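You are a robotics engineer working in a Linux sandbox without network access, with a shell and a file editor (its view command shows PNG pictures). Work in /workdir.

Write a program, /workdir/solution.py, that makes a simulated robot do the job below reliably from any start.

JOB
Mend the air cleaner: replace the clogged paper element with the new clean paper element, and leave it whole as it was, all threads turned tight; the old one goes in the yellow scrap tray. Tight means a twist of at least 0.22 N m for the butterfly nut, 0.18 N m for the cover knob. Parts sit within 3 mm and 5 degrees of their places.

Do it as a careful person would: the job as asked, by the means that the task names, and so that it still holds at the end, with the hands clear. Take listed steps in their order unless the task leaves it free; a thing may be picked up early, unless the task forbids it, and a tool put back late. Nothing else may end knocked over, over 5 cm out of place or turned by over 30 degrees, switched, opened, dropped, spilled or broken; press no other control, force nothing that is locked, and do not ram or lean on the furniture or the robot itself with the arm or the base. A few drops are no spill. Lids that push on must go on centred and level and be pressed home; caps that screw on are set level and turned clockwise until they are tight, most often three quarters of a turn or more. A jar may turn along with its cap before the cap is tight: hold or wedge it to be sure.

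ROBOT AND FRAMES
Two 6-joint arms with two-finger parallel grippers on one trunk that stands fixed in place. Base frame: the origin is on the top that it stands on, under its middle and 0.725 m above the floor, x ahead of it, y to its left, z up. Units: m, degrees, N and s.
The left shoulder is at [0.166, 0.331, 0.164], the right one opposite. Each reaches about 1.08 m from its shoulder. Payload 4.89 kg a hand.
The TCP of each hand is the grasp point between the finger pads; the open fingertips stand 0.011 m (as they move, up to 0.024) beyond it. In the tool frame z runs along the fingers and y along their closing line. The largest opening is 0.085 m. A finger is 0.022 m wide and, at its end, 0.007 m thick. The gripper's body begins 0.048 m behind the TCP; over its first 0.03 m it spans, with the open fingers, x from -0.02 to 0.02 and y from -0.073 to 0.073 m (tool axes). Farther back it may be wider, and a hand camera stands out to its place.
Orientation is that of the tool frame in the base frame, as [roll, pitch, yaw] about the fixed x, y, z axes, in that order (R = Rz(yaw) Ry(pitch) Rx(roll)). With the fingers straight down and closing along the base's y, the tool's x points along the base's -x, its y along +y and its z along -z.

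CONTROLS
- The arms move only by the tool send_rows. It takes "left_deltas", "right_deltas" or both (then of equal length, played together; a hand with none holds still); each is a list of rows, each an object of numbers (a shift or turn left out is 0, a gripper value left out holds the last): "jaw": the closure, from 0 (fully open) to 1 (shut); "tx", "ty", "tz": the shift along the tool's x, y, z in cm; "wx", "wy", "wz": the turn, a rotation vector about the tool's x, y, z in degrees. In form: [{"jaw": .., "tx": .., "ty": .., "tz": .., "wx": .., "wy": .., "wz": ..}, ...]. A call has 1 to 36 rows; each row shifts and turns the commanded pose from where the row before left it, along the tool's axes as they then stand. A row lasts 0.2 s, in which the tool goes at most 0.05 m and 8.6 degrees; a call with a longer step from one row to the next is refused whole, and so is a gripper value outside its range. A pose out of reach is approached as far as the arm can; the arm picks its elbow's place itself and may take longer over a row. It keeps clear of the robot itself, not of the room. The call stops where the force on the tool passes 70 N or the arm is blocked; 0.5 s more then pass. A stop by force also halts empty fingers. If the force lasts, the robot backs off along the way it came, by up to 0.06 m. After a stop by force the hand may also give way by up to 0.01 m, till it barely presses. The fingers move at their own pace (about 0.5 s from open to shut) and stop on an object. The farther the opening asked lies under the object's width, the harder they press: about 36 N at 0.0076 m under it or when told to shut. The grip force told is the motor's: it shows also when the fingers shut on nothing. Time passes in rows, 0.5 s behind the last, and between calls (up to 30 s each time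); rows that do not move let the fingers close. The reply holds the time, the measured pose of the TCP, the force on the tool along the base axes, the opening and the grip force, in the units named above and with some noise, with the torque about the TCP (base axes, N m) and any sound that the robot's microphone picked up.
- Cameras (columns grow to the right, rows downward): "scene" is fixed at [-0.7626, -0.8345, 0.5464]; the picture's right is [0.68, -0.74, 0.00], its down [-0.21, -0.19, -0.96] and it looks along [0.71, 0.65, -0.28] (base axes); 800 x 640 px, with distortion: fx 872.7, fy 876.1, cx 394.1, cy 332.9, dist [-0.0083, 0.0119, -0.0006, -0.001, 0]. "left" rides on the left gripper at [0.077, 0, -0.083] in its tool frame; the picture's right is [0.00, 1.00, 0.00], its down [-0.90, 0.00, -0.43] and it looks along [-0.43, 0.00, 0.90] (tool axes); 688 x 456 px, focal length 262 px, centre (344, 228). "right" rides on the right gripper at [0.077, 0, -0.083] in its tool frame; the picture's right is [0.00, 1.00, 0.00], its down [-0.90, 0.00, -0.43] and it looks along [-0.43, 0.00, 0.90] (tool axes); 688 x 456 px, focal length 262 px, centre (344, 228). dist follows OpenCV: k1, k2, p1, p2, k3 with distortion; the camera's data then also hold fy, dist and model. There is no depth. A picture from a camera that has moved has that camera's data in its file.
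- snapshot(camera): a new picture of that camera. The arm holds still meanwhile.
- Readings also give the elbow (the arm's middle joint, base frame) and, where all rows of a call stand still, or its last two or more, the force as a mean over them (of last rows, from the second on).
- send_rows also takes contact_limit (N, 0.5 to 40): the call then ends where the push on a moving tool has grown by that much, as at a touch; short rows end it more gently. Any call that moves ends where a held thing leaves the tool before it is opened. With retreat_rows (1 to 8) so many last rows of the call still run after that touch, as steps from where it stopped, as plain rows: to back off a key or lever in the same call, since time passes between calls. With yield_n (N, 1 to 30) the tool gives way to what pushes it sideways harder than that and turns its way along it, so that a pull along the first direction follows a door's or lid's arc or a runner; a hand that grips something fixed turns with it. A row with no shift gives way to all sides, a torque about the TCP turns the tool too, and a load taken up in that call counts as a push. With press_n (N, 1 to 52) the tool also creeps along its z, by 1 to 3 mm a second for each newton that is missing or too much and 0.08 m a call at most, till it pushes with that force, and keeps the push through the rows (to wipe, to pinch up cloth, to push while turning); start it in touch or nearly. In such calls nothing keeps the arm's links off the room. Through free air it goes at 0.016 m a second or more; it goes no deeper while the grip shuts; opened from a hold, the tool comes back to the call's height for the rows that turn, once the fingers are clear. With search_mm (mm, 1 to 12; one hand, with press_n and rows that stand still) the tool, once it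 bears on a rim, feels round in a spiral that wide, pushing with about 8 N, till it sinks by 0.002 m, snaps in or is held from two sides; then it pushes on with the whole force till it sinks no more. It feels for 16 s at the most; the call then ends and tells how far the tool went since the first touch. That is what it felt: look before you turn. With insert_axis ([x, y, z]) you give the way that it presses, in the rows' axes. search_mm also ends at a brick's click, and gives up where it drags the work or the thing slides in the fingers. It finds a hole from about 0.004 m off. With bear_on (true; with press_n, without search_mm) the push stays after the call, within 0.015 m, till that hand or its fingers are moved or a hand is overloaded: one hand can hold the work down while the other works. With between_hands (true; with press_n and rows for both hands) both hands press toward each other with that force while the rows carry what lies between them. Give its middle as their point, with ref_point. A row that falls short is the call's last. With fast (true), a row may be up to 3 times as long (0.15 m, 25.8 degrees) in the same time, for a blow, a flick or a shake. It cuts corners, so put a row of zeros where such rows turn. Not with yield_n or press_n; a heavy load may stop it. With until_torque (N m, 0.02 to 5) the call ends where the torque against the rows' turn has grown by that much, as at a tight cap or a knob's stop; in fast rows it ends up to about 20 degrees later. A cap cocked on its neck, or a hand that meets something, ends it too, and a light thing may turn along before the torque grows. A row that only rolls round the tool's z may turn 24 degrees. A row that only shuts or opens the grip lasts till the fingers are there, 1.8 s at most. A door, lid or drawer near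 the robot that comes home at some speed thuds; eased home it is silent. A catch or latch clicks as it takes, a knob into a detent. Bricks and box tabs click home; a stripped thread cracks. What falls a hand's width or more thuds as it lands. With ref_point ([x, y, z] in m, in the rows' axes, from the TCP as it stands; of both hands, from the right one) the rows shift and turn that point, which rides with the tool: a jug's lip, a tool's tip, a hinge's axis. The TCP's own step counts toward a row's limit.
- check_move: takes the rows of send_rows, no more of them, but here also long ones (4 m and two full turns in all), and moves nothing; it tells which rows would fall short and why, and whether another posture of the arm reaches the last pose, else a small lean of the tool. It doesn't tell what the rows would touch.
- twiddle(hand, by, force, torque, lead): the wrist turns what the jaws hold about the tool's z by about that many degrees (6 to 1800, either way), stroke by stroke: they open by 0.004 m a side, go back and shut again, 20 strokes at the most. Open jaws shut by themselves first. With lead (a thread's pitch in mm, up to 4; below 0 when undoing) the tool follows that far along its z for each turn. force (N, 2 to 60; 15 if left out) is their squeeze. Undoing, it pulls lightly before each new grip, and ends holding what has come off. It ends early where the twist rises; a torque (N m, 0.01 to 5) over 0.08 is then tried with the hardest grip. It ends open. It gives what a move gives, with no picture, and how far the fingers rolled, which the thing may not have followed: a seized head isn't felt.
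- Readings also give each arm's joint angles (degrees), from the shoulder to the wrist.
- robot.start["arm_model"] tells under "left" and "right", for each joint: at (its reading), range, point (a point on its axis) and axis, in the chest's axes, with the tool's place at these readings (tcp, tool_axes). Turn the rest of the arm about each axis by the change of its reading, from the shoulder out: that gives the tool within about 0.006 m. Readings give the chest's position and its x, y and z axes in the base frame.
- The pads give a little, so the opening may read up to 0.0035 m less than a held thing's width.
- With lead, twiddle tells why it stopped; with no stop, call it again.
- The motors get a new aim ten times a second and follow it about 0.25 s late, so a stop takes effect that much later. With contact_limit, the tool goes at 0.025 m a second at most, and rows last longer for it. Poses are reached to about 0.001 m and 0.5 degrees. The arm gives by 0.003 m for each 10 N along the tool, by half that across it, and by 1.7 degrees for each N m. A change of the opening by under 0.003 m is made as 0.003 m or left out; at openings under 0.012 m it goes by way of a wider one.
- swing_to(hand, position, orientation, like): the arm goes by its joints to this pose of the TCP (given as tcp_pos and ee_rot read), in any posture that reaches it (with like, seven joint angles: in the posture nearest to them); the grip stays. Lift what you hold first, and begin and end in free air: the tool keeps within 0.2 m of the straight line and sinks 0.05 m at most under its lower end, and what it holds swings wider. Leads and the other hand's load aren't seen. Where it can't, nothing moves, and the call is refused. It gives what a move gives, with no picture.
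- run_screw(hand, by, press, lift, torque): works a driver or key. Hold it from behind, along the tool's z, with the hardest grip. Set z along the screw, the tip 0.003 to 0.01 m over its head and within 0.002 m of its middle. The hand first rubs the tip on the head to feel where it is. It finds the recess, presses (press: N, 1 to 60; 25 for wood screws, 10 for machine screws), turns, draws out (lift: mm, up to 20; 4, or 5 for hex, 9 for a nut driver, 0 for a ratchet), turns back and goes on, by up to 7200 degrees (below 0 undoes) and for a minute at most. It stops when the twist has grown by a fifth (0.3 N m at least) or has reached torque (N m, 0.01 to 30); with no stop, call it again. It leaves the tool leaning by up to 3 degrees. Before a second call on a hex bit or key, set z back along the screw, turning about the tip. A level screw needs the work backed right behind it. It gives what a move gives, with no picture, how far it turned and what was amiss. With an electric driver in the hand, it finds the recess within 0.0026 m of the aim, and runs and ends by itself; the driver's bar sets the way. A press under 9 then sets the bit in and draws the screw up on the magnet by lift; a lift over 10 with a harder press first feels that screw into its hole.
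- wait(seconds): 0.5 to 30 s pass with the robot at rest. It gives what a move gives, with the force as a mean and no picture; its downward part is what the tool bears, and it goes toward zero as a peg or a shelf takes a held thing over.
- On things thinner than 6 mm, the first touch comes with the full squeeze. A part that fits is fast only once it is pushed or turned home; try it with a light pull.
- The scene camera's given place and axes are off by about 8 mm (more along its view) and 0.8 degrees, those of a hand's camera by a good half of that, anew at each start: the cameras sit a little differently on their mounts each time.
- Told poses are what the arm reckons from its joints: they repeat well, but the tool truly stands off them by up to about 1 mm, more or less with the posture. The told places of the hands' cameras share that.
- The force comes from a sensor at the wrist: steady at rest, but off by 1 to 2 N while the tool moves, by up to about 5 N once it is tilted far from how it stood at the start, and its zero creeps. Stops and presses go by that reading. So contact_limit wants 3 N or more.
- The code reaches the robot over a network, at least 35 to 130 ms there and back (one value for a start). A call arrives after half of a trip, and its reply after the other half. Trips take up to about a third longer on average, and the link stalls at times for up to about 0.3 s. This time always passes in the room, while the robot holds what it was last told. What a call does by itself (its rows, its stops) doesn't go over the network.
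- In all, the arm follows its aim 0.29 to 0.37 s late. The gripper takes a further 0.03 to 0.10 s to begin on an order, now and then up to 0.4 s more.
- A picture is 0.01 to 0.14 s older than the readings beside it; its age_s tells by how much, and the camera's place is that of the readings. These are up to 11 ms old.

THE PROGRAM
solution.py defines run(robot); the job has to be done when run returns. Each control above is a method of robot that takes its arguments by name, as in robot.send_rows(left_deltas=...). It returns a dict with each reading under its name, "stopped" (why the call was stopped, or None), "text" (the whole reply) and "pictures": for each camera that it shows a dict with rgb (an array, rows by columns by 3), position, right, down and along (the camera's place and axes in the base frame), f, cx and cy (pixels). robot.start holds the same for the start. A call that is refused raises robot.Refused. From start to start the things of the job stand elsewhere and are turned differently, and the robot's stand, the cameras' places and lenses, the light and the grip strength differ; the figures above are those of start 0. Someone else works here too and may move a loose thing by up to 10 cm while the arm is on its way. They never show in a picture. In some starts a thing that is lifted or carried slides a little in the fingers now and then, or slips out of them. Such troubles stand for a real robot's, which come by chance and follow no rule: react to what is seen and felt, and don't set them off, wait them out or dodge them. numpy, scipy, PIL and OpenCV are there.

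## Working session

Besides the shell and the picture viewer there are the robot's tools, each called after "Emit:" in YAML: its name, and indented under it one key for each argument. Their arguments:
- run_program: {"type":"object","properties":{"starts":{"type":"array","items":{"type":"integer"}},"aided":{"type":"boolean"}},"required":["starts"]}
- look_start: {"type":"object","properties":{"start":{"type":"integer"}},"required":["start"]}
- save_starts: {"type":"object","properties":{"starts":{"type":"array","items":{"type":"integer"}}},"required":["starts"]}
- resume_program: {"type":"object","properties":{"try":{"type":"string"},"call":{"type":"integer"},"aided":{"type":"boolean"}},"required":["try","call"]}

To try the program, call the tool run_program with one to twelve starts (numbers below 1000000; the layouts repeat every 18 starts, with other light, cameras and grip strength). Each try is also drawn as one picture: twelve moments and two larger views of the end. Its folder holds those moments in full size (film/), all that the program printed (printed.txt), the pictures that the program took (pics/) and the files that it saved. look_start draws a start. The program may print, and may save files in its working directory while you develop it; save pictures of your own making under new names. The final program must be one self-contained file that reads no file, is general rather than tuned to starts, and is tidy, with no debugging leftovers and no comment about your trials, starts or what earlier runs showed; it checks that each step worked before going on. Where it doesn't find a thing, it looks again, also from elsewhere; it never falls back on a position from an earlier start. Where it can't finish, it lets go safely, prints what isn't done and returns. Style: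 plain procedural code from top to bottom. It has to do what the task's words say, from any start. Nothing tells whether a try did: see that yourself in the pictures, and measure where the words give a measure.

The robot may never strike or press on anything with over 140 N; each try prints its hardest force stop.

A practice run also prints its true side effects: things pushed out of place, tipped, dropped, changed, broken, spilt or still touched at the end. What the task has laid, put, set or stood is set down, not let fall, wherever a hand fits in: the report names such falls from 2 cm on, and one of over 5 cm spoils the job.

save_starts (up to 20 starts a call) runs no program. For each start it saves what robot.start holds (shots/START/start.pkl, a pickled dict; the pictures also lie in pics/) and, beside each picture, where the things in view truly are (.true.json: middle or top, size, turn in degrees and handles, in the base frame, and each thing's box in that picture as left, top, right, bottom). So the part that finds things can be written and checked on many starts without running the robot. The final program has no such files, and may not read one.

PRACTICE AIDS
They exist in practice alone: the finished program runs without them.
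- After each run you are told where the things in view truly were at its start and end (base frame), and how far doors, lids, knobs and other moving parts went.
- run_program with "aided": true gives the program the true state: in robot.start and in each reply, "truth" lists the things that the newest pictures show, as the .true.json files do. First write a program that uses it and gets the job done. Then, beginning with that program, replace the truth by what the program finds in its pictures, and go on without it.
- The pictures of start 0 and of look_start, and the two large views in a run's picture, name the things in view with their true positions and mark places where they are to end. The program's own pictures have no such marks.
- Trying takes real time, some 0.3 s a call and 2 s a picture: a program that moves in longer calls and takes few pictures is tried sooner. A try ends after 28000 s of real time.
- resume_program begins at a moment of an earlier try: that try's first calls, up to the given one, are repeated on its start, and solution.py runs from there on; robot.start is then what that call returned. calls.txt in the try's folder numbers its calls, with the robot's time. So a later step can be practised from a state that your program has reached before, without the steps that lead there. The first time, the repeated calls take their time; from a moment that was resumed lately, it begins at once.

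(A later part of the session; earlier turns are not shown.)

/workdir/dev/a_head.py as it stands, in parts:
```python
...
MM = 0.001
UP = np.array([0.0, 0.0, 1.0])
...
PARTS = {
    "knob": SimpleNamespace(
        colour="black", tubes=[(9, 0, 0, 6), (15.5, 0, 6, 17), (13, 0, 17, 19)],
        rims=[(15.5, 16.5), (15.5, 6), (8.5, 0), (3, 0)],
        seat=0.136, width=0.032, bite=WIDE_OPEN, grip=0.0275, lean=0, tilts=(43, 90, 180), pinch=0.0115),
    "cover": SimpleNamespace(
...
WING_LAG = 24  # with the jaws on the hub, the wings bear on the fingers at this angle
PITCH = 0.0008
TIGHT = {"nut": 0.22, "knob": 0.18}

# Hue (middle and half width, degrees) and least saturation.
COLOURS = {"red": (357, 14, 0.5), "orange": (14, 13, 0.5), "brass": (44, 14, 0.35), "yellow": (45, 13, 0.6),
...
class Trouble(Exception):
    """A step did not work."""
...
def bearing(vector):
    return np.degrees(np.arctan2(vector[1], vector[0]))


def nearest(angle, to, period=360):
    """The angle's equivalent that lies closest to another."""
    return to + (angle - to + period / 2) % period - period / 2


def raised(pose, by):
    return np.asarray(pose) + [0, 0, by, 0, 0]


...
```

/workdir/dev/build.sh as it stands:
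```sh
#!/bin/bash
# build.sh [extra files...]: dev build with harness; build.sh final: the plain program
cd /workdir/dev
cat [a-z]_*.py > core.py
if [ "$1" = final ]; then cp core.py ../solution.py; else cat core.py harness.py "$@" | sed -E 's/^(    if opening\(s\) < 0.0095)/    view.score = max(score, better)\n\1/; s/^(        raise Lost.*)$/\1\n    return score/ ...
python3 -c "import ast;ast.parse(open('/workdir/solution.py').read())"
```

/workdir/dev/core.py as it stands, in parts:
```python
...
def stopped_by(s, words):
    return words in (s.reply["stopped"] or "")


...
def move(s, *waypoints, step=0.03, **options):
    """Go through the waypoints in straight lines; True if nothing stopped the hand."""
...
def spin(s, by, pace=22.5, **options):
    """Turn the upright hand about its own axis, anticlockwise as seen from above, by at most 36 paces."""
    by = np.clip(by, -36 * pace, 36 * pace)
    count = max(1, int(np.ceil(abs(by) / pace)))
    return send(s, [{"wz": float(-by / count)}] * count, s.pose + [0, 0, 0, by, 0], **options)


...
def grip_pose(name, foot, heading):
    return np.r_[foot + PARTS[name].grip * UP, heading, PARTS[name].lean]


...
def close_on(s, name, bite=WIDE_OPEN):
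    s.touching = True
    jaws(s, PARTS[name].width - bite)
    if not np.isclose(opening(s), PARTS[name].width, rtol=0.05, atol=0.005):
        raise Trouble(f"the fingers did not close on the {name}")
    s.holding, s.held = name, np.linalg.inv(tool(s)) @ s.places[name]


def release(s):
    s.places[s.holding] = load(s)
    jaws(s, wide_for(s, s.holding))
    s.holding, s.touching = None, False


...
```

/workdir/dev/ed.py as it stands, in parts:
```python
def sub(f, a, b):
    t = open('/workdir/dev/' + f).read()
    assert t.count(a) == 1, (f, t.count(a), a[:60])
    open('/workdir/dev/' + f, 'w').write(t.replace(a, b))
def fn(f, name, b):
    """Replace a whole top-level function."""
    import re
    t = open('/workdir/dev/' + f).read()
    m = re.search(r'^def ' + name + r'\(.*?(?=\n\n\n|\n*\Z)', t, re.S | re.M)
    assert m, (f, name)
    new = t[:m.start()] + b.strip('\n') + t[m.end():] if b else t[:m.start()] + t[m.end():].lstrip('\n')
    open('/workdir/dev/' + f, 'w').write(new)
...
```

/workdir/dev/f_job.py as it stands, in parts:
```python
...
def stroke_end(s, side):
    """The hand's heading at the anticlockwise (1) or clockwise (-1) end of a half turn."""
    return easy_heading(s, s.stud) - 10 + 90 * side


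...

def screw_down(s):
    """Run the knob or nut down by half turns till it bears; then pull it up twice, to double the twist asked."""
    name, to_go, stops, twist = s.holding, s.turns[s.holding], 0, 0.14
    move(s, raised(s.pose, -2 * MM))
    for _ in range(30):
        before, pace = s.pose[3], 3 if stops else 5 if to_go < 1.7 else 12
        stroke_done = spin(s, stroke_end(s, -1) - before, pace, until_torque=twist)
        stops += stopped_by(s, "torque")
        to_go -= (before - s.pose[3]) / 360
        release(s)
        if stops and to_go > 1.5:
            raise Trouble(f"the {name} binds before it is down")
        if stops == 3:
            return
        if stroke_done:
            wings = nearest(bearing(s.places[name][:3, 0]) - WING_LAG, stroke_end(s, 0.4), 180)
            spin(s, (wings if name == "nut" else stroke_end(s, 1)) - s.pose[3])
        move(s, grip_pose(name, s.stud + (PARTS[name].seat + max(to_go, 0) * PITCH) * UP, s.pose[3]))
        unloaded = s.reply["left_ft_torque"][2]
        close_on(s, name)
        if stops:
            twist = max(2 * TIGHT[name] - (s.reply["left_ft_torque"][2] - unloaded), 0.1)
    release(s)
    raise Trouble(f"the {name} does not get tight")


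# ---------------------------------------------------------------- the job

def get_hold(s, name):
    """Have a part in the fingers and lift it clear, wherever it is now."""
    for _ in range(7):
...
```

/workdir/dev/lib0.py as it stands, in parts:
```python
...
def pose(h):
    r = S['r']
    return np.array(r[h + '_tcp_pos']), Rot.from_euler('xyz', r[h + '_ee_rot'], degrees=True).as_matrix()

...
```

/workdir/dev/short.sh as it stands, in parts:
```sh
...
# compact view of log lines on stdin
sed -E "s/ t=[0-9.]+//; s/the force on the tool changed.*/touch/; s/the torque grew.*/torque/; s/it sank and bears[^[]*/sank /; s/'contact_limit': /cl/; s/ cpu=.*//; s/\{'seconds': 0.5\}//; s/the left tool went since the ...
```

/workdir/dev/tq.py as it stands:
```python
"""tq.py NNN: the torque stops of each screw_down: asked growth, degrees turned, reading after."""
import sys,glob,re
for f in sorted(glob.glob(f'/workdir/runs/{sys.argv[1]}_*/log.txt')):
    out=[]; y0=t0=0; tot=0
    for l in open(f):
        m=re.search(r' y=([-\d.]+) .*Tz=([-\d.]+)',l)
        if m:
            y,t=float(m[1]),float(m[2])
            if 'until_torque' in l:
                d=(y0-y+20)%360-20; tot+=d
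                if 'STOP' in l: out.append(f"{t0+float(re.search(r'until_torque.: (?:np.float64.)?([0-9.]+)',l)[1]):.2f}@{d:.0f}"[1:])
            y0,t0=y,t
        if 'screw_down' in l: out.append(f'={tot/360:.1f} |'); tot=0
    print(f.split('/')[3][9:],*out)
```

```bash
cd /workdir/dev; cat x4.py; cat z_run.py
```

```text
def run(robot):
    def yaw():
        t = robot.snapshot(camera="left")["truth"]; t = t["things"] if isinstance(t, dict) else t
        return [x["yaw"] for x in t if x["name"] == name][0]
    name = "cover knob" if robot.start["left_tcp_pos"][2] > 0.15 else "butterfly nut"
    out = [yaw()]; k = 1 if "knob" in name else 1.25
    robot.send_rows(left_deltas=[{"jaw": 1}, {}])
    for tq in (.3, .36, .45, .45, .54, .54, .65, .8, 1.0):
        a = robot.wait(seconds=1)
        r = robot.send_rows(left_deltas=[{"wz": 3}] * 8, until_torque=tq * k)
        out.append(f"{tq*k:.2f}: T0 {a['left_ft_torque'][2]} hand {(a['left_ee_rot'][2] - r['left_ee_rot'][2] + 20) % 360 - 20:.0f} -> {yaw():.0f} T {r['left_ft_torque'][2]}" + (" CRACK" if "crack" in r["text"] else ""))
    print(*out, sep=" | ")
def begin(robot):
    s = SimpleNamespace(robot=robot, reply=robot.start, mount=np.eye(4), white=None, places={}, holding=None, held=None,
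                        touching=False, tray=None, stud=None, floors={}, turns={}, tried=[], scrapped=False)
    s.shoulder = np.add(robot.start["arm_model"]["left"]["point"][0], robot.start["chest position"])
    s.fixtures = {
        "mast": drum(np.eye(4), 0.056, 0.09) + [box([-0.015, 0, 0.1], [0.095, 0.028, 0.015]),
                                                rod([-0.02, 0, 0.11], [-0.15, 0, 0.7], 0.02)],
        "beyond the bench": [box([BENCH[1, 0] + 0.5, 0, 0.5], [0.5, 2, 1])],
        "left base": [rod(s.shoulder * [1, 1, 0], s.shoulder + 0.02 * UP, 0.07)]}
    adopt_measured_pose(s)
    return s


def get_ready(s):
    stow_right_arm(s)
    try:
        calibrate(s, survey(s))
    except Trouble as trouble:
        print(f"Trouble: {trouble}")
        s.places.clear()
        calibrate(s, survey(s))


def withdraw(s):
    """Put down what is still held, if need be on whatever is under it, and take the hand clear."""
    with suppress(Trouble, s.robot.Refused):
        if s.holding:
            get_hold(s, s.holding)
            park(s)
    with suppress(Trouble, s.robot.Refused):
        if s.holding:
            move(s, raised(s.pose, -s.pose[2]), contact_limit=5)
            release(s)
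    with suppress(Trouble, s.robot.Refused):
        if s.touching:
            jaws(s, opening(s) + 0.025)
        rise(s, 0.2)
        if s.stud is not None:
            travel(s, np.r_[s.stud + 0.28 * UP, easy_heading(s, s.stud), 0])


def run(robot):
    s = begin(robot)
    steps = [(take_off, name) for name in ("knob", "cover", "nut", "seal", "lid", "foam")]
    steps += [(throw_out, "old element")]
    steps += [(put_on, name) for name in ("new element", "foam", "lid", "seal", "nut", "cover", "knob")]
    steps += [(throw_out, "old element")]
    try:
        get_ready(s)
        while steps:
            attempt(s, *steps[0])
            steps.pop(0)
        print("The air cleaner is mended.")
    except (Trouble, robot.Refused) as trouble:
        print(f"Stopped: {trouble}.")
        for step, name in dict.fromkeys(steps):
            print(f"Not done: {step.__name__.replace('_', ' ')} the {name}")
    withdraw(s)
```

```bash
cd /workdir/dev && cat e_handling.py; cat ed.py
```

```text
# ---------------------------------------------------------------- parts on the bench

def wide_for(s, name):
    """The opening that passes a part."""
    return float(np.clip((opening(s) if s.holding else PARTS[name].width) + 0.025, 0.052, WIDE_OPEN))


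def on_stud(s, place, within=0.004):
    return np.linalg.norm(place[:2, 3] - s.stud[:2]) < within if s.stud is not None else False


def load(s):
    """The place of the held part."""
    return tool(s) @ s.held


def grip_pose(name, foot, heading):
    return np.r_[foot + PARTS[name].grip * UP, heading, PARTS[name].lean]


def upright_lean(held):
    """The hand's lean at which a part that is held like this stands upright; 0 if no lean can right it."""
    return nearest(bearing([-held[2, 2], held[0, 2]]), np.mean(LEANS)) if abs(held[1, 2]) < 0.5 else 0


def needs_other_grip(s):
    """Whether the load is best put down as it lies, to be taken anew by a hand that can then lean farther."""
    lean = np.clip(upright_lean(s.held), *LEANS)
    return abs(upright_lean(s.held) - lean) > 45 and abs(lean - s.pose[4]) < 85


def standing_pose(s, foot, heading):
    """The hand's pose that holds its load on a point, as upright as it can."""
    pose = np.r_[0, 0, 0, heading, s.pose[4] if needs_other_grip(s) else np.clip(upright_lean(s.held), *LEANS)]
    place = hand_frame(pose) @ s.held
    pose[:3] = (foot if tilt_of(place) < 3 else resting(s.holding, place[:3, :3], foot)[:3, 3]) - place[:3, 3]
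    return pose


def by_room(s, name, poses, least=-0.005):
    """Those poses that leave room to come down to them and open the fingers, the roomiest first."""
    boxes = obstacles(s, name)
    rooms = [clearance(s, [raised(pose, by) for by in (0, 0.04, 0.12)], wide_for(s, name), boxes) for pose in poses]
    merits = [min(room, 0.025) - 7e-5 * abs(pose[3] - easy_heading(s, pose[:3])) for room, pose in zip(rooms, poses)]
    return [poses[i] for i in np.argsort(merits)[::-1] if rooms[i] > least]


def free_spots(s, name):
    """Points of the bench that have room for a part, the best first: clear of other things, near, and easy to reach."""
    spots = np.mgrid[0.02:BENCH[1, 0] - 0.11:0.02, BENCH[0, 1] + 0.1:0.19:0.02, 0:1].reshape(3, -1).T
    boxes = obstacles(s, name)
    space = np.minimum(gaps(spots, boxes).min(axis=1), gaps(spots + 0.1 * UP, boxes).min(axis=1) - 0.02)
    space -= radius_of(name)
    stretch = np.maximum(np.linalg.norm(spots - s.shoulder, axis=1) - 0.72, 0)
    screened = np.any([gaps(points + 0.2 * UP, boxes) < 0.02 for points in np.linspace(spots, s.stud, 12)], axis=(0, 2))
    merit = (np.minimum(space, 0.022 + 0.4 * height_of(name)) - 0.03 * np.linalg.norm(spots - s.stud, axis=1)
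             - 0.02 * (spots[:, 0] < 0.09) - 0.3 * stretch - 0.04 * screened)
    return [spots[i] for i in np.argsort(-merit) if space[i] > 0.01 and not in_tray(s, spots[i])]


def check_hold(s):
    """Make sure that the load is still in the fingers, and note it if it has slid; gives the picture."""
    name, view, grip = s.holding, look(s), s.reply["left_finger_force"]
    squashing = view.hand @ np.diag([1, np.clip(opening(s) / PARTS[name].width, 0.7, 1), 1, 1])
    before, axes = squashing @ s.held, turned("Z", s.pose[3])
    score = match([view], name, fit([view], name, before, (0.5 * MM,) * 3, (0, 1, 3), axes, (3, 2, 1.5)))
    slid = [fit([view], name, frame(-by * MM * UP) @ before, (0.3 * MM, 0.3 * MM, 3 * MM), (0, 3, 3), axes)
            for by in range(-3, 19, 3)]
    better, place = best_of((match([view], name, place), place) for place in slid)
    if opening(s) < 0.0095 or (grip < 3 and max(score, better) < (0.55 if grip < 0.3 else 0.35)):
        s.places[name], s.holding = load(s), None
        raise Trouble(f"the {name} is no longer in the fingers")
    if better > score + 0.08 and np.linalg.norm(place[:3, 3] - before[:3, 3]) > 4 * MM:
        s.held = np.linalg.inv(squashing) @ place
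    return view


def close_on(s, name, bite=WIDE_OPEN):
    s.touching = True
    jaws(s, PARTS[name].width - bite)
    if not np.isclose(opening(s), PARTS[name].width, rtol=0.05, atol=0.005):
        raise Trouble(f"the fingers did not close on the {name}")
    s.holding, s.held = name, np.linalg.inv(tool(s)) @ s.places[name]


def release(s):
    s.places[s.holding] = load(s)
    jaws(s, wide_for(s, s.holding))
    s.holding, s.touching = None, False


def approach(s, poses):
    """Go above the first of these poses that there is a way to; those like one that has failed come last."""
    alike = [0.02, 0.02, 0.02, 25, 15]
    poses = sorted(poses, key=lambda pose: sum((np.abs(pose - other) < alike).all() for other in s.tried))
    s.tried += poses[:1]
    travel(s, *poses, above=HOVER)
    s.tried[-1] = raised(s.pose, -HOVER)


def reach_for(s, name):
    """After a last look, bring the open fingers down round a part. A small one that doesn't show is felt for."""
    noted = s.places[name]
    with suppress(Trouble if is_small(name) else ()):
        find(s, look(s), name)
    change = s.places[name] @ np.linalg.inv(noted)
    pose = np.r_[carried(change, s.pose[:3] - HOVER * UP), s.pose[3] + bearing(change[:3, 0]), s.pose[4]]
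    arrived = move(s, raised(pose, HOVER)) and move(s, pose, contact_limit=6)
    if not arrived and s.pose[2] > pose[2] + (4 if len(s.tried) < 3 else 9) * MM:
        raise Trouble(f"the fingers met something on their way to the {name}")


def all_headings(s, point):
    return easy_heading(s, point) + np.arange(-135, 136, 15)


def grip_headings(s, name):
    """The headings at which the fingers close squarely on a part as it lies."""
    place = s.places[name]
    easy = easy_heading(s, place[:3, 3])
    if ASKEW < tilt_of(place) < 180 - ASKEW:
        return nearest(bearing(place[:3, 2]) + np.arange(0, 360, 90), easy)
    if name == "nut":
        return nearest(bearing(place[:3, 0]) + np.add.outer([0, 180], [-WING_LAG, WING_LAG]).ravel(), easy)
    return all_headings(s, place[:3, 3])


def plain_grips(s, name):
    """The poses for the grip in which a part is fitted; none if it has fallen over or stands in a tight place."""
    place = s.places[name]
    headings = grip_headings(s, name) if tilt_of(place) < ASKEW else []
    return by_room(s, name, [grip_pose(name, place[:3, 3], heading) for heading in headings])


def pick_up(s, name):
    s.places[name][:3, :3] = turned("Z", bearing(s.places[name][:3, 0]))
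    jaws(s, wide_for(s, name))
    approach(s, plain_grips(s, name))
    reach_for(s, name)
    close_on(s, name, PARTS[name].bite)


def lift(s):
    """Lift the load clear of the bench or of the stud."""
    name = s.holding
    height = LIFT + (STUD_TOP if on_stud(s, load(s), radius_of(name)) else 0)
    for _ in range(4):
        missing = height - underside(name, load(s))
        if missing < 0.005:
            s.touching, s.tried = False, []
            return
        move(s, raised(s.pose, missing), contact_limit=40 if name == "seal" else 20)
        if stopped_by(s, "force"):
            break
        check_hold(s)
    raise Trouble(f"the {name} could not be lifted")


def can_be_retaken(s, foot, pose, least):
    """Whether there will be room for the next grip on the load, once it has been put down in this pose."""
    grip = grip_pose(s.holding, foot, pose[3])
    if needs_other_grip(s):
        grip = np.r_[pose[:4], LEANS[int(upright_lean(s.held) < 0)]]
    return bool(by_room(SimpleNamespace(**{**vars(s), "holding": None}), s.holding, [grip], least))


def hover(s, spots):
    """Bring the load over the first point where the hand has ample room, or else just enough; gives that point."""
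    for least, foot in product((0.012, -0.005), spots):
        poses = [standing_pose(s, foot, easy_heading(s, foot) + angle) for angle in range(-120, 121, 40)]
        poses = [pose for pose in by_room(s, s.holding, poses, least) if can_be_retaken(s, foot, pose, least)]
        if go_if_possible(s, poses[:4], LIFT):
            if moved := note_moves(s, check_hold(s), s.holding):
                raise Trouble(f"the {moved[0]} has been moved")
            return foot
    raise Trouble(f"there is no room to put the {s.holding} down")


def set_down(s, foot):
    """Lower the load until it stands at a point, and let go; gives a picture of it there."""
    name, pose = s.holding, standing_pose(s, foot, s.pose[3])
    move(s, raised(pose, LIFT))
    s.touching = True
    move(s, raised(pose, -MM), contact_limit=5)
    if underside(name, load(s)) > foot[2] + 0.016:
        if stopped_by(s, "force") and name != "old element":
            s.fixtures.setdefault("unknown", []).extend(drum(frame(foot), 0.03, load(s)[2, 3]))
        move(s, raised(pose, HOVER), step=0.015)
        raise Trouble(f"the {name} did not get down to the bench")
    release(s)
    s.places[name] = frame(foot, turned("Z", bearing(s.places[name][:3, 0])))
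    move(s, raised(s.pose, HOVER), step=0.015)
    view = look(s)
    find(s, view, name)
    return view


def park(s):
    set_down(s, hover(s, free_spots(s, s.holding)))


def pinch(name, place, heading, lean):
    """The pose that has a part between the pads and the fingertips off the bench, and the part's width there."""
    part, across = PARTS[name], turned("Z", heading)[:, 1]
    head_up, head_down = tilt_of(place) < 30, tilt_of(place) > 160
    sides = carried(place, outline(name)[0]) @ across
    if name != "nut" and (head_up or is_tall(name) and not head_down and abs(across @ place[:3, 2]) < 0.1):
        sides = middle_of(name, place) @ across + np.array([-0.5, 0.5]) * part.width
    tip = fingertip(min(np.ptp(sides), WIDE_OPEN))
    if head_up:
        point = carried(place, [0, 0, part.grip - tip + 0.006])
        floor = point[2] - 0.006
    else:
        floor = underside(name, place) + 1.5 * MM
        point = carried(place, [0, 0, min(part.pinch, 0.012) if head_down else part.pinch])
    point += across * ((sides.min() + sides.max()) / 2 - point @ across)
    pose = np.r_[0, 0, 0, heading, lean]
    pose[:3] = point - carried(hand_frame(pose), [0, 0, tip - 0.012])
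    corners = carried(hand_frame(pose), [[-0.011, 0, tip], [0.011, 0, tip]])
    return raised(pose, max(floor - corners[:, 2].min(), 0)), np.ptp(sides)


def pinches(s, name):
    """The poses that pinch a part as it lies; those with room, from which it can be stood up, come first."""
    place, boxes, options = s.places[name], obstacles(s, name), []
    for heading in {*grip_headings(s, name), *all_headings(s, place[:3, 3])}:
        for lean in range(LEANS[0], LEANS[1] + 1, 10):
            pose, width = pinch(name, place, heading, lean)
            held = np.linalg.inv(hand_frame(pose)) @ place
            slantwise = is_tall(name) and 0.1 < abs(held[1, 2]) < 0.99 * np.hypot(*place[:2, 2]) + 0.009
            if slantwise or width + PLAY > WIDE_OPEN or (name == "cover" and held[2, 2] > 0.1):
                continue
            righting = np.clip(upright_lean(held), LEANS[0] + 10, LEANS[1] - 10)
            tilt_left = tilt_of(hand_frame([0, 0, 0, 0, righting]) @ held)
            room = clearance(s, [pose, raised(pose, HOVER / 2), raised(pose, HOVER)], width + PLAY, boxes)
            if room > SQUEEZE:
                awkwardness = max(tilt_left, 10) + 100 * abs(held[1, 2]) + 0.1 * abs(lean)
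                options.append((min(30 * room, room, 0.015) / MM - awkwardness, pose))
    return ranked(options)


def rescue(s, name):
    """Pinch a part however there is room, and put it on a free spot, as upright as the hand can lean it."""
    jaws(s, PARTS[name].width)
    approach(s, pinches(s, name))
    width = pinch(name, s.places[name], *s.pose[3:])[1]
    jaws(s, width + PLAY)
    reach_for(s, name)
    s.touching = True
    for spare in (0.007, 0.0035, 0):  # a light grip goes no farther than till the part is held
        if s.reply["left_finger_force"] < 10:
            jaws(s, width - PARTS[name].bite + spare)
    s.holding, s.held = name, np.linalg.inv(tool(s)) @ s.places[name]
    lift(s)
    park(s)
    search(s, name)


def tall_neighbours(s, name):
    """The tall parts that stand loose beside a part and can be taken away, the nearest first."""
    loose = [other for other, place in s.places.items() if other != name and is_tall(other) and not on_stud(s, place)]
    spaces = [np.linalg.norm(s.places[other][:2, 3] - s.places[name][:2, 3]) - radius_of(other) - radius_of(name)
              for other in loose]
    return ranked((-space, other) for space, other in zip(spaces, loose) if space < 0.035 and plain_grips(s, other))


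def shove(s, name):
    """With shut fingers, push a part that can't be gripped toward more room."""
    boxes, options = obstacles(s, name), []
    middle, edges = middle_of(name, s.places[name]), carried(s.places[name], outline(name)[0])
    z = max(edges[:, 2].max() - 0.035, edges[:, 2].min() + 0.003) + fingertip(0)
    for angle in range(0, 360, 15):
        way = turned("Z", angle)[:, 0]
        start = middle + way * (((edges - middle) @ way).min() - 0.014)
        space = gaps(middle + np.outer([0.015, 0.03, 0.05], way), boxes).min(axis=1).mean()
        for heading in all_headings(s, middle):
            pose = np.r_[start[:2], z, heading, 0]
            room = clearance(s, [raised(pose, HOVER), pose, pose + np.r_[SHOVE * way, 0, 0]], 0, boxes)
            if room > SQUEEZE:
                options.append((space + 10 * min(room, 0.003), pose))
    jaws(s, 0)
    approach(s, ranked(options))
    way = turned("Z", bearing(middle - s.pose[:3]))[:, 0]
    if move(s, raised(s.pose, -HOVER), contact_limit=6):
        move(s, s.pose + np.r_[SHOVE * way, 0, 0], contact_limit=8)
    search(s, name)
    if np.linalg.norm(middle_of(name, s.places[name]) - middle) > 0.01:
        s.tried = []


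def sub(f, a, b):
    t = open('/workdir/dev/' + f).read()
    assert t.count(a) == 1, (f, t.count(a), a[:60])
    open('/workdir/dev/' + f, 'w').write(t.replace(a, b))
def fn(f, name, b):
    """Replace a whole top-level function."""
    import re
    t = open('/workdir/dev/' + f).read()
    m = re.search(r'^def ' + name + r'\(.*?(?=\n\n\n|\n*\Z)', t, re.S | re.M)
    assert m, (f, name)
    new = t[:m.start()] + b.strip('\n') + t[m.end():] if b else t[:m.start()] + t[m.end():].lstrip('\n')
    open('/workdir/dev/' + f, 'w').write(new)
def wrap(f, before, after):
    """Break a line between two pieces, aligned with the innermost open bracket."""
    t = open(f).read(); key = before + ' ' + after
    assert t.count(key) == 1, (f, key, t.count(key))
    i = t.index(key) + len(before); start = t.rfind('\n', 0, i) + 1; st = []
    for k, c in enumerate(t[start:i]):
        if c in '([{': st.append(k + 1)
        elif c in ')]}' and st: st.pop()
    open(f, 'w').write(t[:i] + '\n' + ' ' * st[-1] + t[i + 1:])
```

```bash
cd /workdir/dev && python3 - <<'E'
from ed import *
fn('f_job.py','screw_down','''
def screw_down(s):
    """Run the knob or nut down by half turns till it bears; then pull it up twice, to double the twist asked.

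    The torque that is read chatters and so stops the hand early: the last pull goes on by a set angle.
    """
    name, to_go, stops, twist = s.holding, s.turns[s.holding], 0, 0.14
    move(s, raised(s.pose, -2 * MM))
    for _ in range(30):
        before, pace = s.pose[3], 3 if stops else 5 if to_go < 1.7 else 12
        stroke_done = spin(s, stroke_end(s, -1) - before, pace, until_torque=twist)
        stops += stopped_by(s, "torque")
        to_go -= (before - s.pose[3]) / 360
        if stops == 3:
            spin(s, -LAST_PULL[name], pace, until_torque=4 * TIGHT[name])
            return release(s)
        release(s)
        if stops and to_go > 1.5:
            raise Trouble(f"the {name} binds before it is down")
        if stroke_done:
            wings = nearest(bearing(s.places[name][:3, 0]) - WING_LAG, stroke_end(s, 0.4), 180)
            spin(s, (wings if name == "nut" else stroke_end(s, 1)) - s.pose[3])
        move(s, grip_pose(name, s.stud + (PARTS[name].seat + max(to_go, 0) * PITCH) * UP, s.pose[3]))
        unloaded = s.reply["left_ft_torque"][2]
        close_on(s, name)
        if stops:
            twist = max(2 * TIGHT[name] - (s.reply["left_ft_torque"][2] - unloaded), 0.1)
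    release(s)
    raise Trouble(f"the {name} does not get tight")
''')
sub('a_head.py','''TIGHT = {"nut": 0.22, "knob": 0.18}
''','''TIGHT = {"nut": 0.22, "knob": 0.18}
LAST_PULL = {"nut": 24, "knob": 15}
''')
E
./build.sh && cat harness.py | head -70; cat x3.py
```

```text
# ======== development harness
import pickle as _pk, builtins as _b, time as _time, traceback as _tb
np.set_printoptions(precision=4, suppress=True, linewidth=200)
_H = SimpleNamespace(n=0, shots=[], truth={}, reply=None, s=None, depth=0, states={}, part=None)
def log(*a):
    with open('log.txt', 'a') as f: _b.print(*a, file=f)
class _Proxy:
    def __init__(self, robot):
        self._r = robot; self.start = robot.start; self.Refused = robot.Refused; _H.reply = robot.start; self._t(robot.start)
    def _t(self, r):
        t = r.get('truth') or []
        t = t['things'] if isinstance(t, dict) else t
        for x in t:
            o = _H.truth.get(x['name']); key = 'centre' if 'centre' in x else 'top'
            if o and key in x and np.linalg.norm(np.subtract(o[key], x[key])) > 0.0025 and x['name'] != _NAMES.get(_H.part):
                log(f"[{_H.n}] MOVED {x['name']} {o[key]} yaw {o['yaw']} (call {o['n']}) -> {x[key]} yaw {x['yaw']} tilt {x.get('tilt')}")
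            _H.truth[x['name']] = dict(x, n=_H.n)
        return t
    def __getattr__(self, name):
        def f(**k):
            drop = name == 'send_rows' and 'inject' in globals() and inject(k)
            r = getattr(self._r, name)(**k); _H.n += 1
            if drop:
                r = self._r.send_rows(left_deltas=[{'jaw': _H.jaw}, {}]); _H.n += 1
                r['stopped'] = 'stopped in row 1 (left hand): the held thing left the tool'; log(f'[{_H.n}] !! INJECTED slip of {_H.s.holding} at {r["left_tcp_pos"]}')
            elif 'jaw' in k.get('left_deltas', [{}])[0]: _H.jaw = k['left_deltas'][0]['jaw']
            t = self._t(r)
            if name == 'snapshot':
                p = dict(r['pictures'][k['camera']]); p['rgb'] = cv2.imencode('.png', p['rgb'])[1]
                s = _H.s
                _H.shots.append(dict(pic=p, n=_H.n, truth=t, reply={a: b for a, b in _H.reply.items() if a not in ('pictures', 'truth')},
                                     state=_state(s)))
            elif 'left_tcp_pos' in r:
                _H.reply = r
                o = {a: b for a, b in k.items() if 'deltas' not in a}; rows = k.get('left_deltas', [])
                what = 'jaw %.4f' % ((1 - rows[0]['jaw']) * .085) if rows and 'jaw' in rows[0] else 'spin' if rows and list(rows[0]) == ['wz'] else name[:4]
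                log(f"    .{_H.n} t={r['time_s']} {what} {o or ''} p={r['left_tcp_pos']} y={r['left_ee_rot'][2]} F={r['left_ft_force']} Tz={r['left_ft_torque'][2]} o={r['left_opening']} g={r['left_finger_force']}",
                    ('STOP ' + r['stopped'].split('hand): ')[-1][:60]) if r['stopped'] else '', [l[:200] for l in r['text'].split('\n') if not l.startswith(('left_', 'right_', 'chest', 'time_s', 'left joints', 'right joints', 'stopped', 'stops so', 'head pan'))] or '')
            return r
        return f
def _state(s):
    return s and _pk.loads(_pk.dumps({a: b for a, b in vars(s).items() if a not in ('robot', 'reply', 'views')}))
_NAMES = {'knob': 'cover knob', 'cover': 'cleaner cover', 'nut': 'butterfly nut', 'seal': 'rubber seal', 'lid': 'element lid', 'foam': 'foam sleeve', 'old element': 'clogged paper element', 'new element': 'clean paper element'}
def _cmp(name, place):
    x = _H.truth.get(_NAMES[name])
    if place is None: return 'none'
    c = carried(place, [0, 0, (0.017 if name == 'nut' else height_of(name)) / 2])
    mine = f"c={c} tilt={np.degrees(np.arccos(np.clip(place[2,2],-1,1))):.1f} yaw={bearing(place[:3,0]):.0f}"
    return mine + (f" err={np.round((c - x['centre']) * 1000, 1)} true tilt={x['tilt']} yaw={x['yaw']} age={_H.n - x['n']}" if x else '')
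def _wrap(fname):
    g = globals()
    if fname not in g: return
    f = g[fname]
    def w(*a, **k):
        s = a[0] if a and isinstance(a[0], SimpleNamespace) and hasattr(a[0], 'robot') else None
        if s: _H.s = s
        name = next((x for x in a if isinstance(x, str) and x in PARTS), None)
        if s and fname in _TOP: _H.part = name; _H.states[(_H.n, fname, name)] = _state(s); log(f'[{_H.n}] >> {fname} {name or ""}')
        t0 = _time.process_time()
        try: r = f(*a, **k)
        except Exception as e:
            if not getattr(e, 'told', 0): log(f'[{_H.n}] !! {fname} {name}: {e!r}')
            e.told = 1
            raise
        s = _H.s; name = name or (s and s.holding)
        txt = ''; r0 = r
        if fname == 'note_moves':
            if r: log(f'[{_H.n}] !! noted move of {r} to {s.places[r[0]][:3, 3]}')
def run(robot):
    def yaw():
        t = robot.snapshot(camera="left")["truth"]; t = t["things"] if isinstance(t, dict) else t
        return [x["yaw"] for x in t if x["name"] == "cover knob"][0]
    out = [yaw()]
    robot.send_rows(left_deltas=[{"jaw": 1}, {}])
    for i in range(14):
        a = robot.wait(seconds=1)
        out.append((a["left_ft_torque"][2], yaw()))
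        r = robot.send_rows(left_deltas=[{"wz": -1.5}])
    print(out)
```

Emit:
run_program:
  starts: [140,141,142,143,144,145,146,147]

```text
start 140: the program ran to its end; ended at 1199 s after 667 calls; force stops 0; side effects: none; picture: runs/046_start140/film.png
truly, at the start (base frame, m): clean paper element middle [0.222, -0.125, 0.026], turned -71.0 degrees; cleaner cover middle [0.02, 0.12, 0.081], turned -90.0 degrees; cover knob middle [0.02, 0.12, 0.146], turned -90.0 degrees; air scrap top [0.17, -0.27, 0.004], turned -90.0 degrees; air cleaner leaflet middle [0.244, 0.225, 0.133], turned -92.0 degrees
truly, at the end (base frame, m): cleaner cover middle [0.019, 0.12, 0.081], turned -90.0 degrees; cover knob middle [0.02, 0.12, 0.146], turned -74.0 degrees; clogged paper element middle [0.17, -0.271, 0.03], turned -51.0 degrees; air cleaner leaflet middle [0.244, 0.225, 0.133], turned -92.0 degrees
Trouble: the knob is no longer in the fingers
The air cleaner is mended.

start 141: the program ran to its end; ended at 1241 s after 699 calls; force stops 0; side effects: none; picture: runs/046_start141/film.png
truly, at the start (base frame, m): clean paper element middle [0.167, 0.057, 0.026], turned -140.0 degrees; cleaner cover middle [0.02, 0.17, 0.081], turned -90.0 degrees; cover knob middle [0.02, 0.17, 0.146], turned -90.0 degrees; air scrap top [0.17, -0.22, 0.004], turned -90.0 degrees; yellow scrap tray middle [0.17, -0.22, 0.015], turned -90.0 degrees
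truly, at the end (base frame, m): cleaner cover middle [0.02, 0.17, 0.081], turned -89.0 degrees; cover knob middle [0.02, 0.17, 0.146], turned -174.0 degrees; clogged paper element middle [0.171, -0.22, 0.03], turned -51.0 degrees; air scrap top [0.17, -0.22, 0.004], turned -90.0 degrees; air cleaner leaflet middle [0.388, 0.288, 0.133], turned -92.0 degrees
Trouble: the cover is no longer in the fingers
Trouble: the knob is no longer in the fingers
The air cleaner is mended.

start 142: the program ran to its end; ended at 1202 s after 638 calls; force stops 0; side effects: none; picture: runs/046_start142/film.png
truly, at the start (base frame, m): clean paper element middle [0.128, 0.15, 0.026], turned -6.0 degrees; cleaner cover middle [0.02, 0.12, 0.081], turned -90.0 degrees; cover knob middle [0.02, 0.12, 0.146], turned -90.0 degrees; air cleaner leaflet middle [0.333, 0.14, 0.133], turned -100.0 degrees
truly, at the end (base frame, m): cleaner cover middle [0.02, 0.119, 0.081], turned -87.0 degrees; cover knob middle [0.02, 0.12, 0.146], turned -119.0 degrees; clogged paper element middle [0.17, -0.272, 0.03], turned -45.0 degrees; air scrap top [0.17, -0.27, 0.004], turned -90.0 degrees; air cleaner leaflet middle [0.333, 0.14, 0.133], turned -100.0 degrees
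The air cleaner is mended.

start 143: the program ran to its end; ended at 1144 s after 669 calls; force stops 0; side effects: none; picture: runs/046_start143/film.png
truly, at the start (base frame, m): clean paper element middle [0.212, 0.065, 0.026], turned 179.0 degrees; cleaner cover middle [0.02, 0.12, 0.081], turned -90.0 degrees; cover knob middle [0.02, 0.12, 0.146], turned -90.0 degrees; air scrap top [0.153, -0.124, 0.004], turned -2.0 degrees; air cleaner leaflet middle [0.407, 0.135, 0.133], turned -103.0 degrees
truly, at the end (base frame, m): cleaner cover middle [0.019, 0.12, 0.081], turned -86.0 degrees; cover knob middle [0.02, 0.12, 0.146], turned -139.0 degrees; clogged paper element middle [0.155, -0.124, 0.03], turned -85.0 degrees; air scrap top [0.153, -0.124, 0.004], turned -2.0 degrees; yellow scrap tray middle [0.153, -0.124, 0.015], turned -2.0 degrees; air cleaner leaflet middle [0.407, 0.135, 0.133], turned -103.0 degrees
Trouble: the lid is no longer in the fingers
The air cleaner is mended.

start 144: the program ran to its end; ended at 1174 s after 639 calls; force stops 0; side effects: none; picture: runs/046_start144/film.png
truly, at the start (base frame, m): clean paper element middle [0.191, 0.065, 0.026], turned 109.0 degrees; cleaner cover middle [0.02, 0.12, 0.081], turned -90.0 degrees; cover knob middle [0.02, 0.12, 0.146], turned -90.0 degrees
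truly, at the end (base frame, m): cleaner cover middle [0.02, 0.12, 0.081], turned -88.0 degrees; cover knob middle [0.02, 0.12, 0.146], turned -141.0 degrees; clogged paper element middle [0.183, -0.166, 0.03], turned -82.0 degrees; air scrap top [0.181, -0.168, 0.004], turned 24.0 degrees; air cleaner leaflet middle [0.371, 0.224, 0.133], turned -91.0 degrees; yellow scrap tray middle [0.181, -0.168, 0.015], turned 24.0 degrees
The air cleaner is mended.

start 145: the program ran to its end; ended at 1320 s after 727 calls; force stops 0; side effects: none; picture: runs/046_start145/film.png
truly, at the start (base frame, m): clean paper element middle [0.185, 0.173, 0.026], turned 133.0 degrees; cleaner cover middle [0.02, 0.12, 0.081], turned -90.0 degrees; cover knob middle [0.02, 0.12, 0.146], turned -90.0 degrees; air cleaner leaflet middle [0.399, 0.197, 0.133], turned -100.0 degrees
truly, at the end (base frame, m): cleaner cover middle [0.02, 0.12, 0.081], turned -87.0 degrees; cover knob middle [0.02, 0.12, 0.145], turned -134.0 degrees; clogged paper element middle [0.17, -0.271, 0.03], turned -42.0 degrees; air cleaner leaflet middle [0.399, 0.197, 0.133], turned -100.0 degrees
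Trouble: the nut could not be lifted
The air cleaner is mended.

start 146: the program ran to its end; ended at 1124 s after 636 calls; force stops 0; side effects: none; picture: runs/046_start146/film.png
truly, at the start (base frame, m): clean paper element middle [0.118, -0.015, 0.026], turned 137.0 degrees; cleaner cover middle [0.07, 0.12, 0.081], turned -90.0 degrees; cover knob middle [0.07, 0.12, 0.146], turned -90.0 degrees; air scrap top [0.22, -0.27, 0.004], turned -90.0 degrees; air cleaner leaflet middle [0.426, 0.207, 0.133], turned -88.0 degrees
truly, at the end (base frame, m): cleaner cover middle [0.071, 0.12, 0.081], turned -90.0 degrees; clogged paper element middle [0.221, -0.269, 0.03], turned -54.0 degrees; air scrap top [0.22, -0.27, 0.004], turned -90.0 degrees; air cleaner leaflet middle [0.426, 0.207, 0.133], turned -88.0 degrees
The air cleaner is mended.

start 147: the program ran to its end; ended at 1171 s after 641 calls; force stops 1, the hardest at 70 N; side effects: none; picture: runs/046_start147/film.png
truly, at the start (base frame, m): clean paper element middle [0.274, -0.058, 0.026], turned -104.0 degrees; cleaner cover middle [0.02, 0.12, 0.081], turned -90.0 degrees; cover knob middle [0.02, 0.12, 0.146], turned -90.0 degrees; air scrap top [0.17, -0.27, 0.004], turned -90.0 degrees; air cleaner leaflet middle [0.358, 0.28, 0.133], turned -101.0 degrees
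truly, at the end (base frame, m): cleaner cover middle [0.02, 0.12, 0.081], turned -87.0 degrees; cover knob middle [0.02, 0.12, 0.146], turned -114.0 degrees; clogged paper element middle [0.169, -0.271, 0.03], turned -48.0 degrees; air scrap top [0.17, -0.27, 0.004], turned -90.0 degrees; air cleaner leaflet middle [0.358, 0.28, 0.133], turned -101.0 degrees
The air cleaner is mended.
```

```bash
cd /workdir/dev; python3 tq.py 046; grep -il "crack" ../runs/046_*/log.txt; for f in ../runs/046_*/log.txt; do echo $f; grep -B1 -E "until_torque.: 0\.(72|88)\}" $f | cut -c1-220 | sed -E 's/np.float64//; s/t=[0-9.]+ //'; done
```

```text
140 .13@46 .42@102 .41@6 .97@4 =6.3 | .13@174 .34@4 .33@3 =6.0 |
141 .16@40 .44@51 .43@4 =6.2 | .20@3 .37@17 .35@17 .44@9 =6.1 |
142 .16@48 .46@54 .47@4 =6.2 | .16@171 .39@6 .40@2 =6.1 |
143 .17@37 .48@52 .46@5 =6.2 | .11@176 .35@8 .37@21 =6.1 |
144 .13@177 .42@31 .43@68 .82@5 =6.3 | .09@12 .35@18 .36@2 =6.1 |
145 .15@56 .47@56 .45@6 .95@15 =6.2 | .19@172 .38@24 .39@1 =6.1 |
146 .13@64 .44@74 .45@2 .97@5 =6.3 | .24@6 .39@3 .38@12 =6.1 |
147 .14@49 .43@40 .44@8 =6.2 | .12@174 .36@0 .38@1 =6.0 |
../runs/046_start140/log.txt
    .546 spin {'until_torque': 0.43} p=[0.0197, 0.1202, 0.1266] y=35.2 F=[2.0, -8.4, -9.3] Tz=0.09 o=0.016 g=31.8 STOP the torque grew by the amount asked; the commanded pose is n 
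    .547 spin {'until_torque': 0.88} p=[0.0198, 0.1203, 0.1268] y=30.8 F=[0.2, -0.2, 3.4] Tz=0.32 o=0.0165 g=31.3 STOP the torque grew by the amount asked; the commanded pose is n 
--
    .655 spin {'until_torque': 0.41} p=[0.0196, 0.1201, 0.163] y=-173.7 F=[-0.1, 0.9, 0.0] Tz=-0.11 o=0.0312 g=30.8 STOP the torque grew by the amount asked; the commanded pose is n 
    .656 spin {'until_torque': 0.72} p=[0.0196, 0.1202, 0.1628] y=172.6 F=[-0.3, -0.2, 0.2] Tz=0.43 o=0.0312 g=31.0  
../runs/046_start141/log.txt
    .547 spin {'until_torque': 0.33} p=[0.0202, 0.1697, 0.1267] y=99.5 F=[0.6, 0.8, -0.4] Tz=-0.04 o=0.016 g=30.9 STOP the torque grew by the amount asked; the commanded pose is n 
    .548 spin {'until_torque': 0.88} p=[0.0203, 0.1697, 0.1265] y=76.5 F=[0.6, -1.5, -1.3] Tz=0.35 o=0.0165 g=30.5  
--
    .687 spin {'until_torque': 0.59} p=[0.0203, 0.1698, 0.1639] y=157.5 F=[1.8, 0.1, -0.6] Tz=-0.28 o=0.0305 g=31.3 STOP the torque grew by the amount asked; the commanded pose is n 
    .688 spin {'until_torque': 0.72} p=[0.0205, 0.1697, 0.1639] y=148.3 F=[1.2, -0.6, -0.7] Tz=-0.27 o=0.0308 g=31.3 STOP the torque grew by the amount asked; the commanded pose is n 
../runs/046_start142/log.txt
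    .517 spin {'until_torque': 0.42} p=[0.0201, 0.12, 0.1264] y=84.2 F=[-0.6, -3.2, -0.5] Tz=0.08 o=0.0159 g=40.4 STOP the torque grew by the amount asked; the commanded pose is n 
    .518 spin {'until_torque': 0.88} p=[0.0202, 0.1199, 0.1264] y=61.0 F=[-1.5, -3.3, -0.6] Tz=0.42 o=0.0165 g=40.8  
--
    .626 spin {'until_torque': 0.26} p=[0.0205, 0.1199, 0.163] y=-178.7 F=[-0.3, 0.4, -0.7] Tz=-0.29 o=0.0305 g=40.5 STOP the torque grew by the amount asked; the commanded pose is n 
    .627 spin {'until_torque': 0.72} p=[0.0205, 0.1198, 0.1629] y=167.8 F=[-1.1, -2.2, -0.6] Tz=0.41 o=0.0305 g=40.7  
../runs/046_start143/log.txt
    .547 spin {'until_torque': 0.43} p=[0.0205, 0.1194, 0.1263] y=95.4 F=[-0.6, -2.0, 0.3] Tz=0.05 o=0.0158 g=36.2 STOP the torque grew by the amount asked; the commanded pose is n 
    .548 spin {'until_torque': 0.88} p=[0.0205, 0.1191, 0.1262] y=71.9 F=[-1.4, -0.2, 3.9] Tz=0.45 o=0.0165 g=36.1  
--
    .657 spin {'until_torque': 0.6} p=[0.0204, 0.1191, 0.1629] y=160.7 F=[0.0, 1.2, 0.6] Tz=0.01 o=0.0304 g=35.5 STOP the torque grew by the amount asked; the commanded pose is n 
    .658 spin {'until_torque': 0.72} p=[0.0205, 0.1191, 0.1627] y=147.4 F=[-0.6, -1.1, 0.4] Tz=0.7 o=0.0307 g=35.8  
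../runs/046_start144/log.txt
    .517 spin {'until_torque': 0.38} p=[0.02, 0.1203, 0.1267] y=89.6 F=[-0.1, 0.6, 3.9] Tz=-0.06 o=0.016 g=31.2 STOP the torque grew by the amount asked; the commanded pose is n 
    .518 spin {'until_torque': 0.88} p=[0.0201, 0.1202, 0.127] y=84.2 F=[0.7, -9.0, -8.9] Tz=0.5 o=0.0167 g=31.1 STOP the torque grew by the amount asked; the commanded pose is n 
--
    .627 spin {'until_torque': 0.37} p=[0.02, 0.12, 0.1642] y=157.6 F=[0.7, -1.2, 0.3] Tz=-0.41 o=0.0303 g=32.2 STOP the torque grew by the amount asked; the commanded pose is n 
    .628 spin {'until_torque': 0.72} p=[0.0203, 0.1197, 0.164] y=144.9 F=[-0.8, -0.4, 1.7] Tz=0.59 o=0.0309 g=32.2  
../runs/046_start145/log.txt
    .605 spin {'until_torque': 0.43} p=[0.0198, 0.12, 0.126] y=72.8 F=[-0.5, -0.7, 0.0] Tz=0.07 o=0.0158 g=39.7 STOP the torque grew by the amount asked; the commanded pose is n 
    .606 spin {'until_torque': 0.88} p=[0.0199, 0.1199, 0.1258] y=57.4 F=[-1.4, 1.3, 5.4] Tz=0.28 o=0.0158 g=39.7 STOP the torque grew by the amount asked; the commanded pose is n 
--
    .715 spin {'until_torque': 0.27999999999999997} p=[0.0196, 0.1201, 0.1638] y=165.0 F=[-0.2, 0.3, -0.1] Tz=-0.31 o=0.0302 g=40.1 STOP the torque grew by the amount asked; the commanded pose is n 
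    .716 spin {'until_torque': 0.72} p=[0.0199, 0.1201, 0.1638] y=151.6 F=[-1.9, -2.6, 0.5] Tz=0.41 o=0.031 g=39.4  
../runs/046_start146/log.txt
    .515 spin {'until_torque': 0.37} p=[0.07, 0.1203, 0.1258] y=59.1 F=[0.6, 0.6, 2.4] Tz=0.09 o=0.016 g=38.5 STOP the torque grew by the amount asked; the commanded pose is n 
    .516 spin {'until_torque': 0.88} p=[0.0698, 0.12, 0.1261] y=54.3 F=[1.8, -5.2, -6.0] Tz=0.4 o=0.0164 g=38.9 STOP the torque grew by the amount asked; the commanded pose is n 
--
    .624 spin {'until_torque': 0.41} p=[0.0699, 0.1201, 0.1633] y=177.9 F=[1.3, -0.5, 1.0] Tz=-0.34 o=0.0304 g=39.0 STOP the torque grew by the amount asked; the commanded pose is n 
    .625 spin {'until_torque': 0.72} p=[0.0701, 0.12, 0.1632] y=164.4 F=[-0.1, -2.0, 0.6] Tz=0.28 o=0.0308 g=39.3  
../runs/046_start147/log.txt
    .520 spin {'until_torque': 0.37} p=[0.02, 0.1203, 0.1259] y=92.7 F=[0.2, 1.0, 1.1] Tz=0.01 o=0.016 g=41.0 STOP the torque grew by the amount asked; the commanded pose is n 
    .521 spin {'until_torque': 0.88} p=[0.02, 0.1204, 0.1257] y=68.8 F=[0.0, 0.6, -0.3] Tz=0.23 o=0.016 g=40.8  
--
    .629 spin {'until_torque': 0.17999999999999997} p=[0.0197, 0.1202, 0.1636] y=-172.6 F=[0.0, -1.9, 0.4] Tz=-0.17 o=0.0304 g=40.7 STOP the torque grew by the amount asked; the commanded pose is n 
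    .630 spin {'until_torque': 0.72} p=[0.0197, 0.1203, 0.1635] y=173.5 F=[-1.5, -0.1, 1.0] Tz=0.32 o=0.0304 g=40.7  
```

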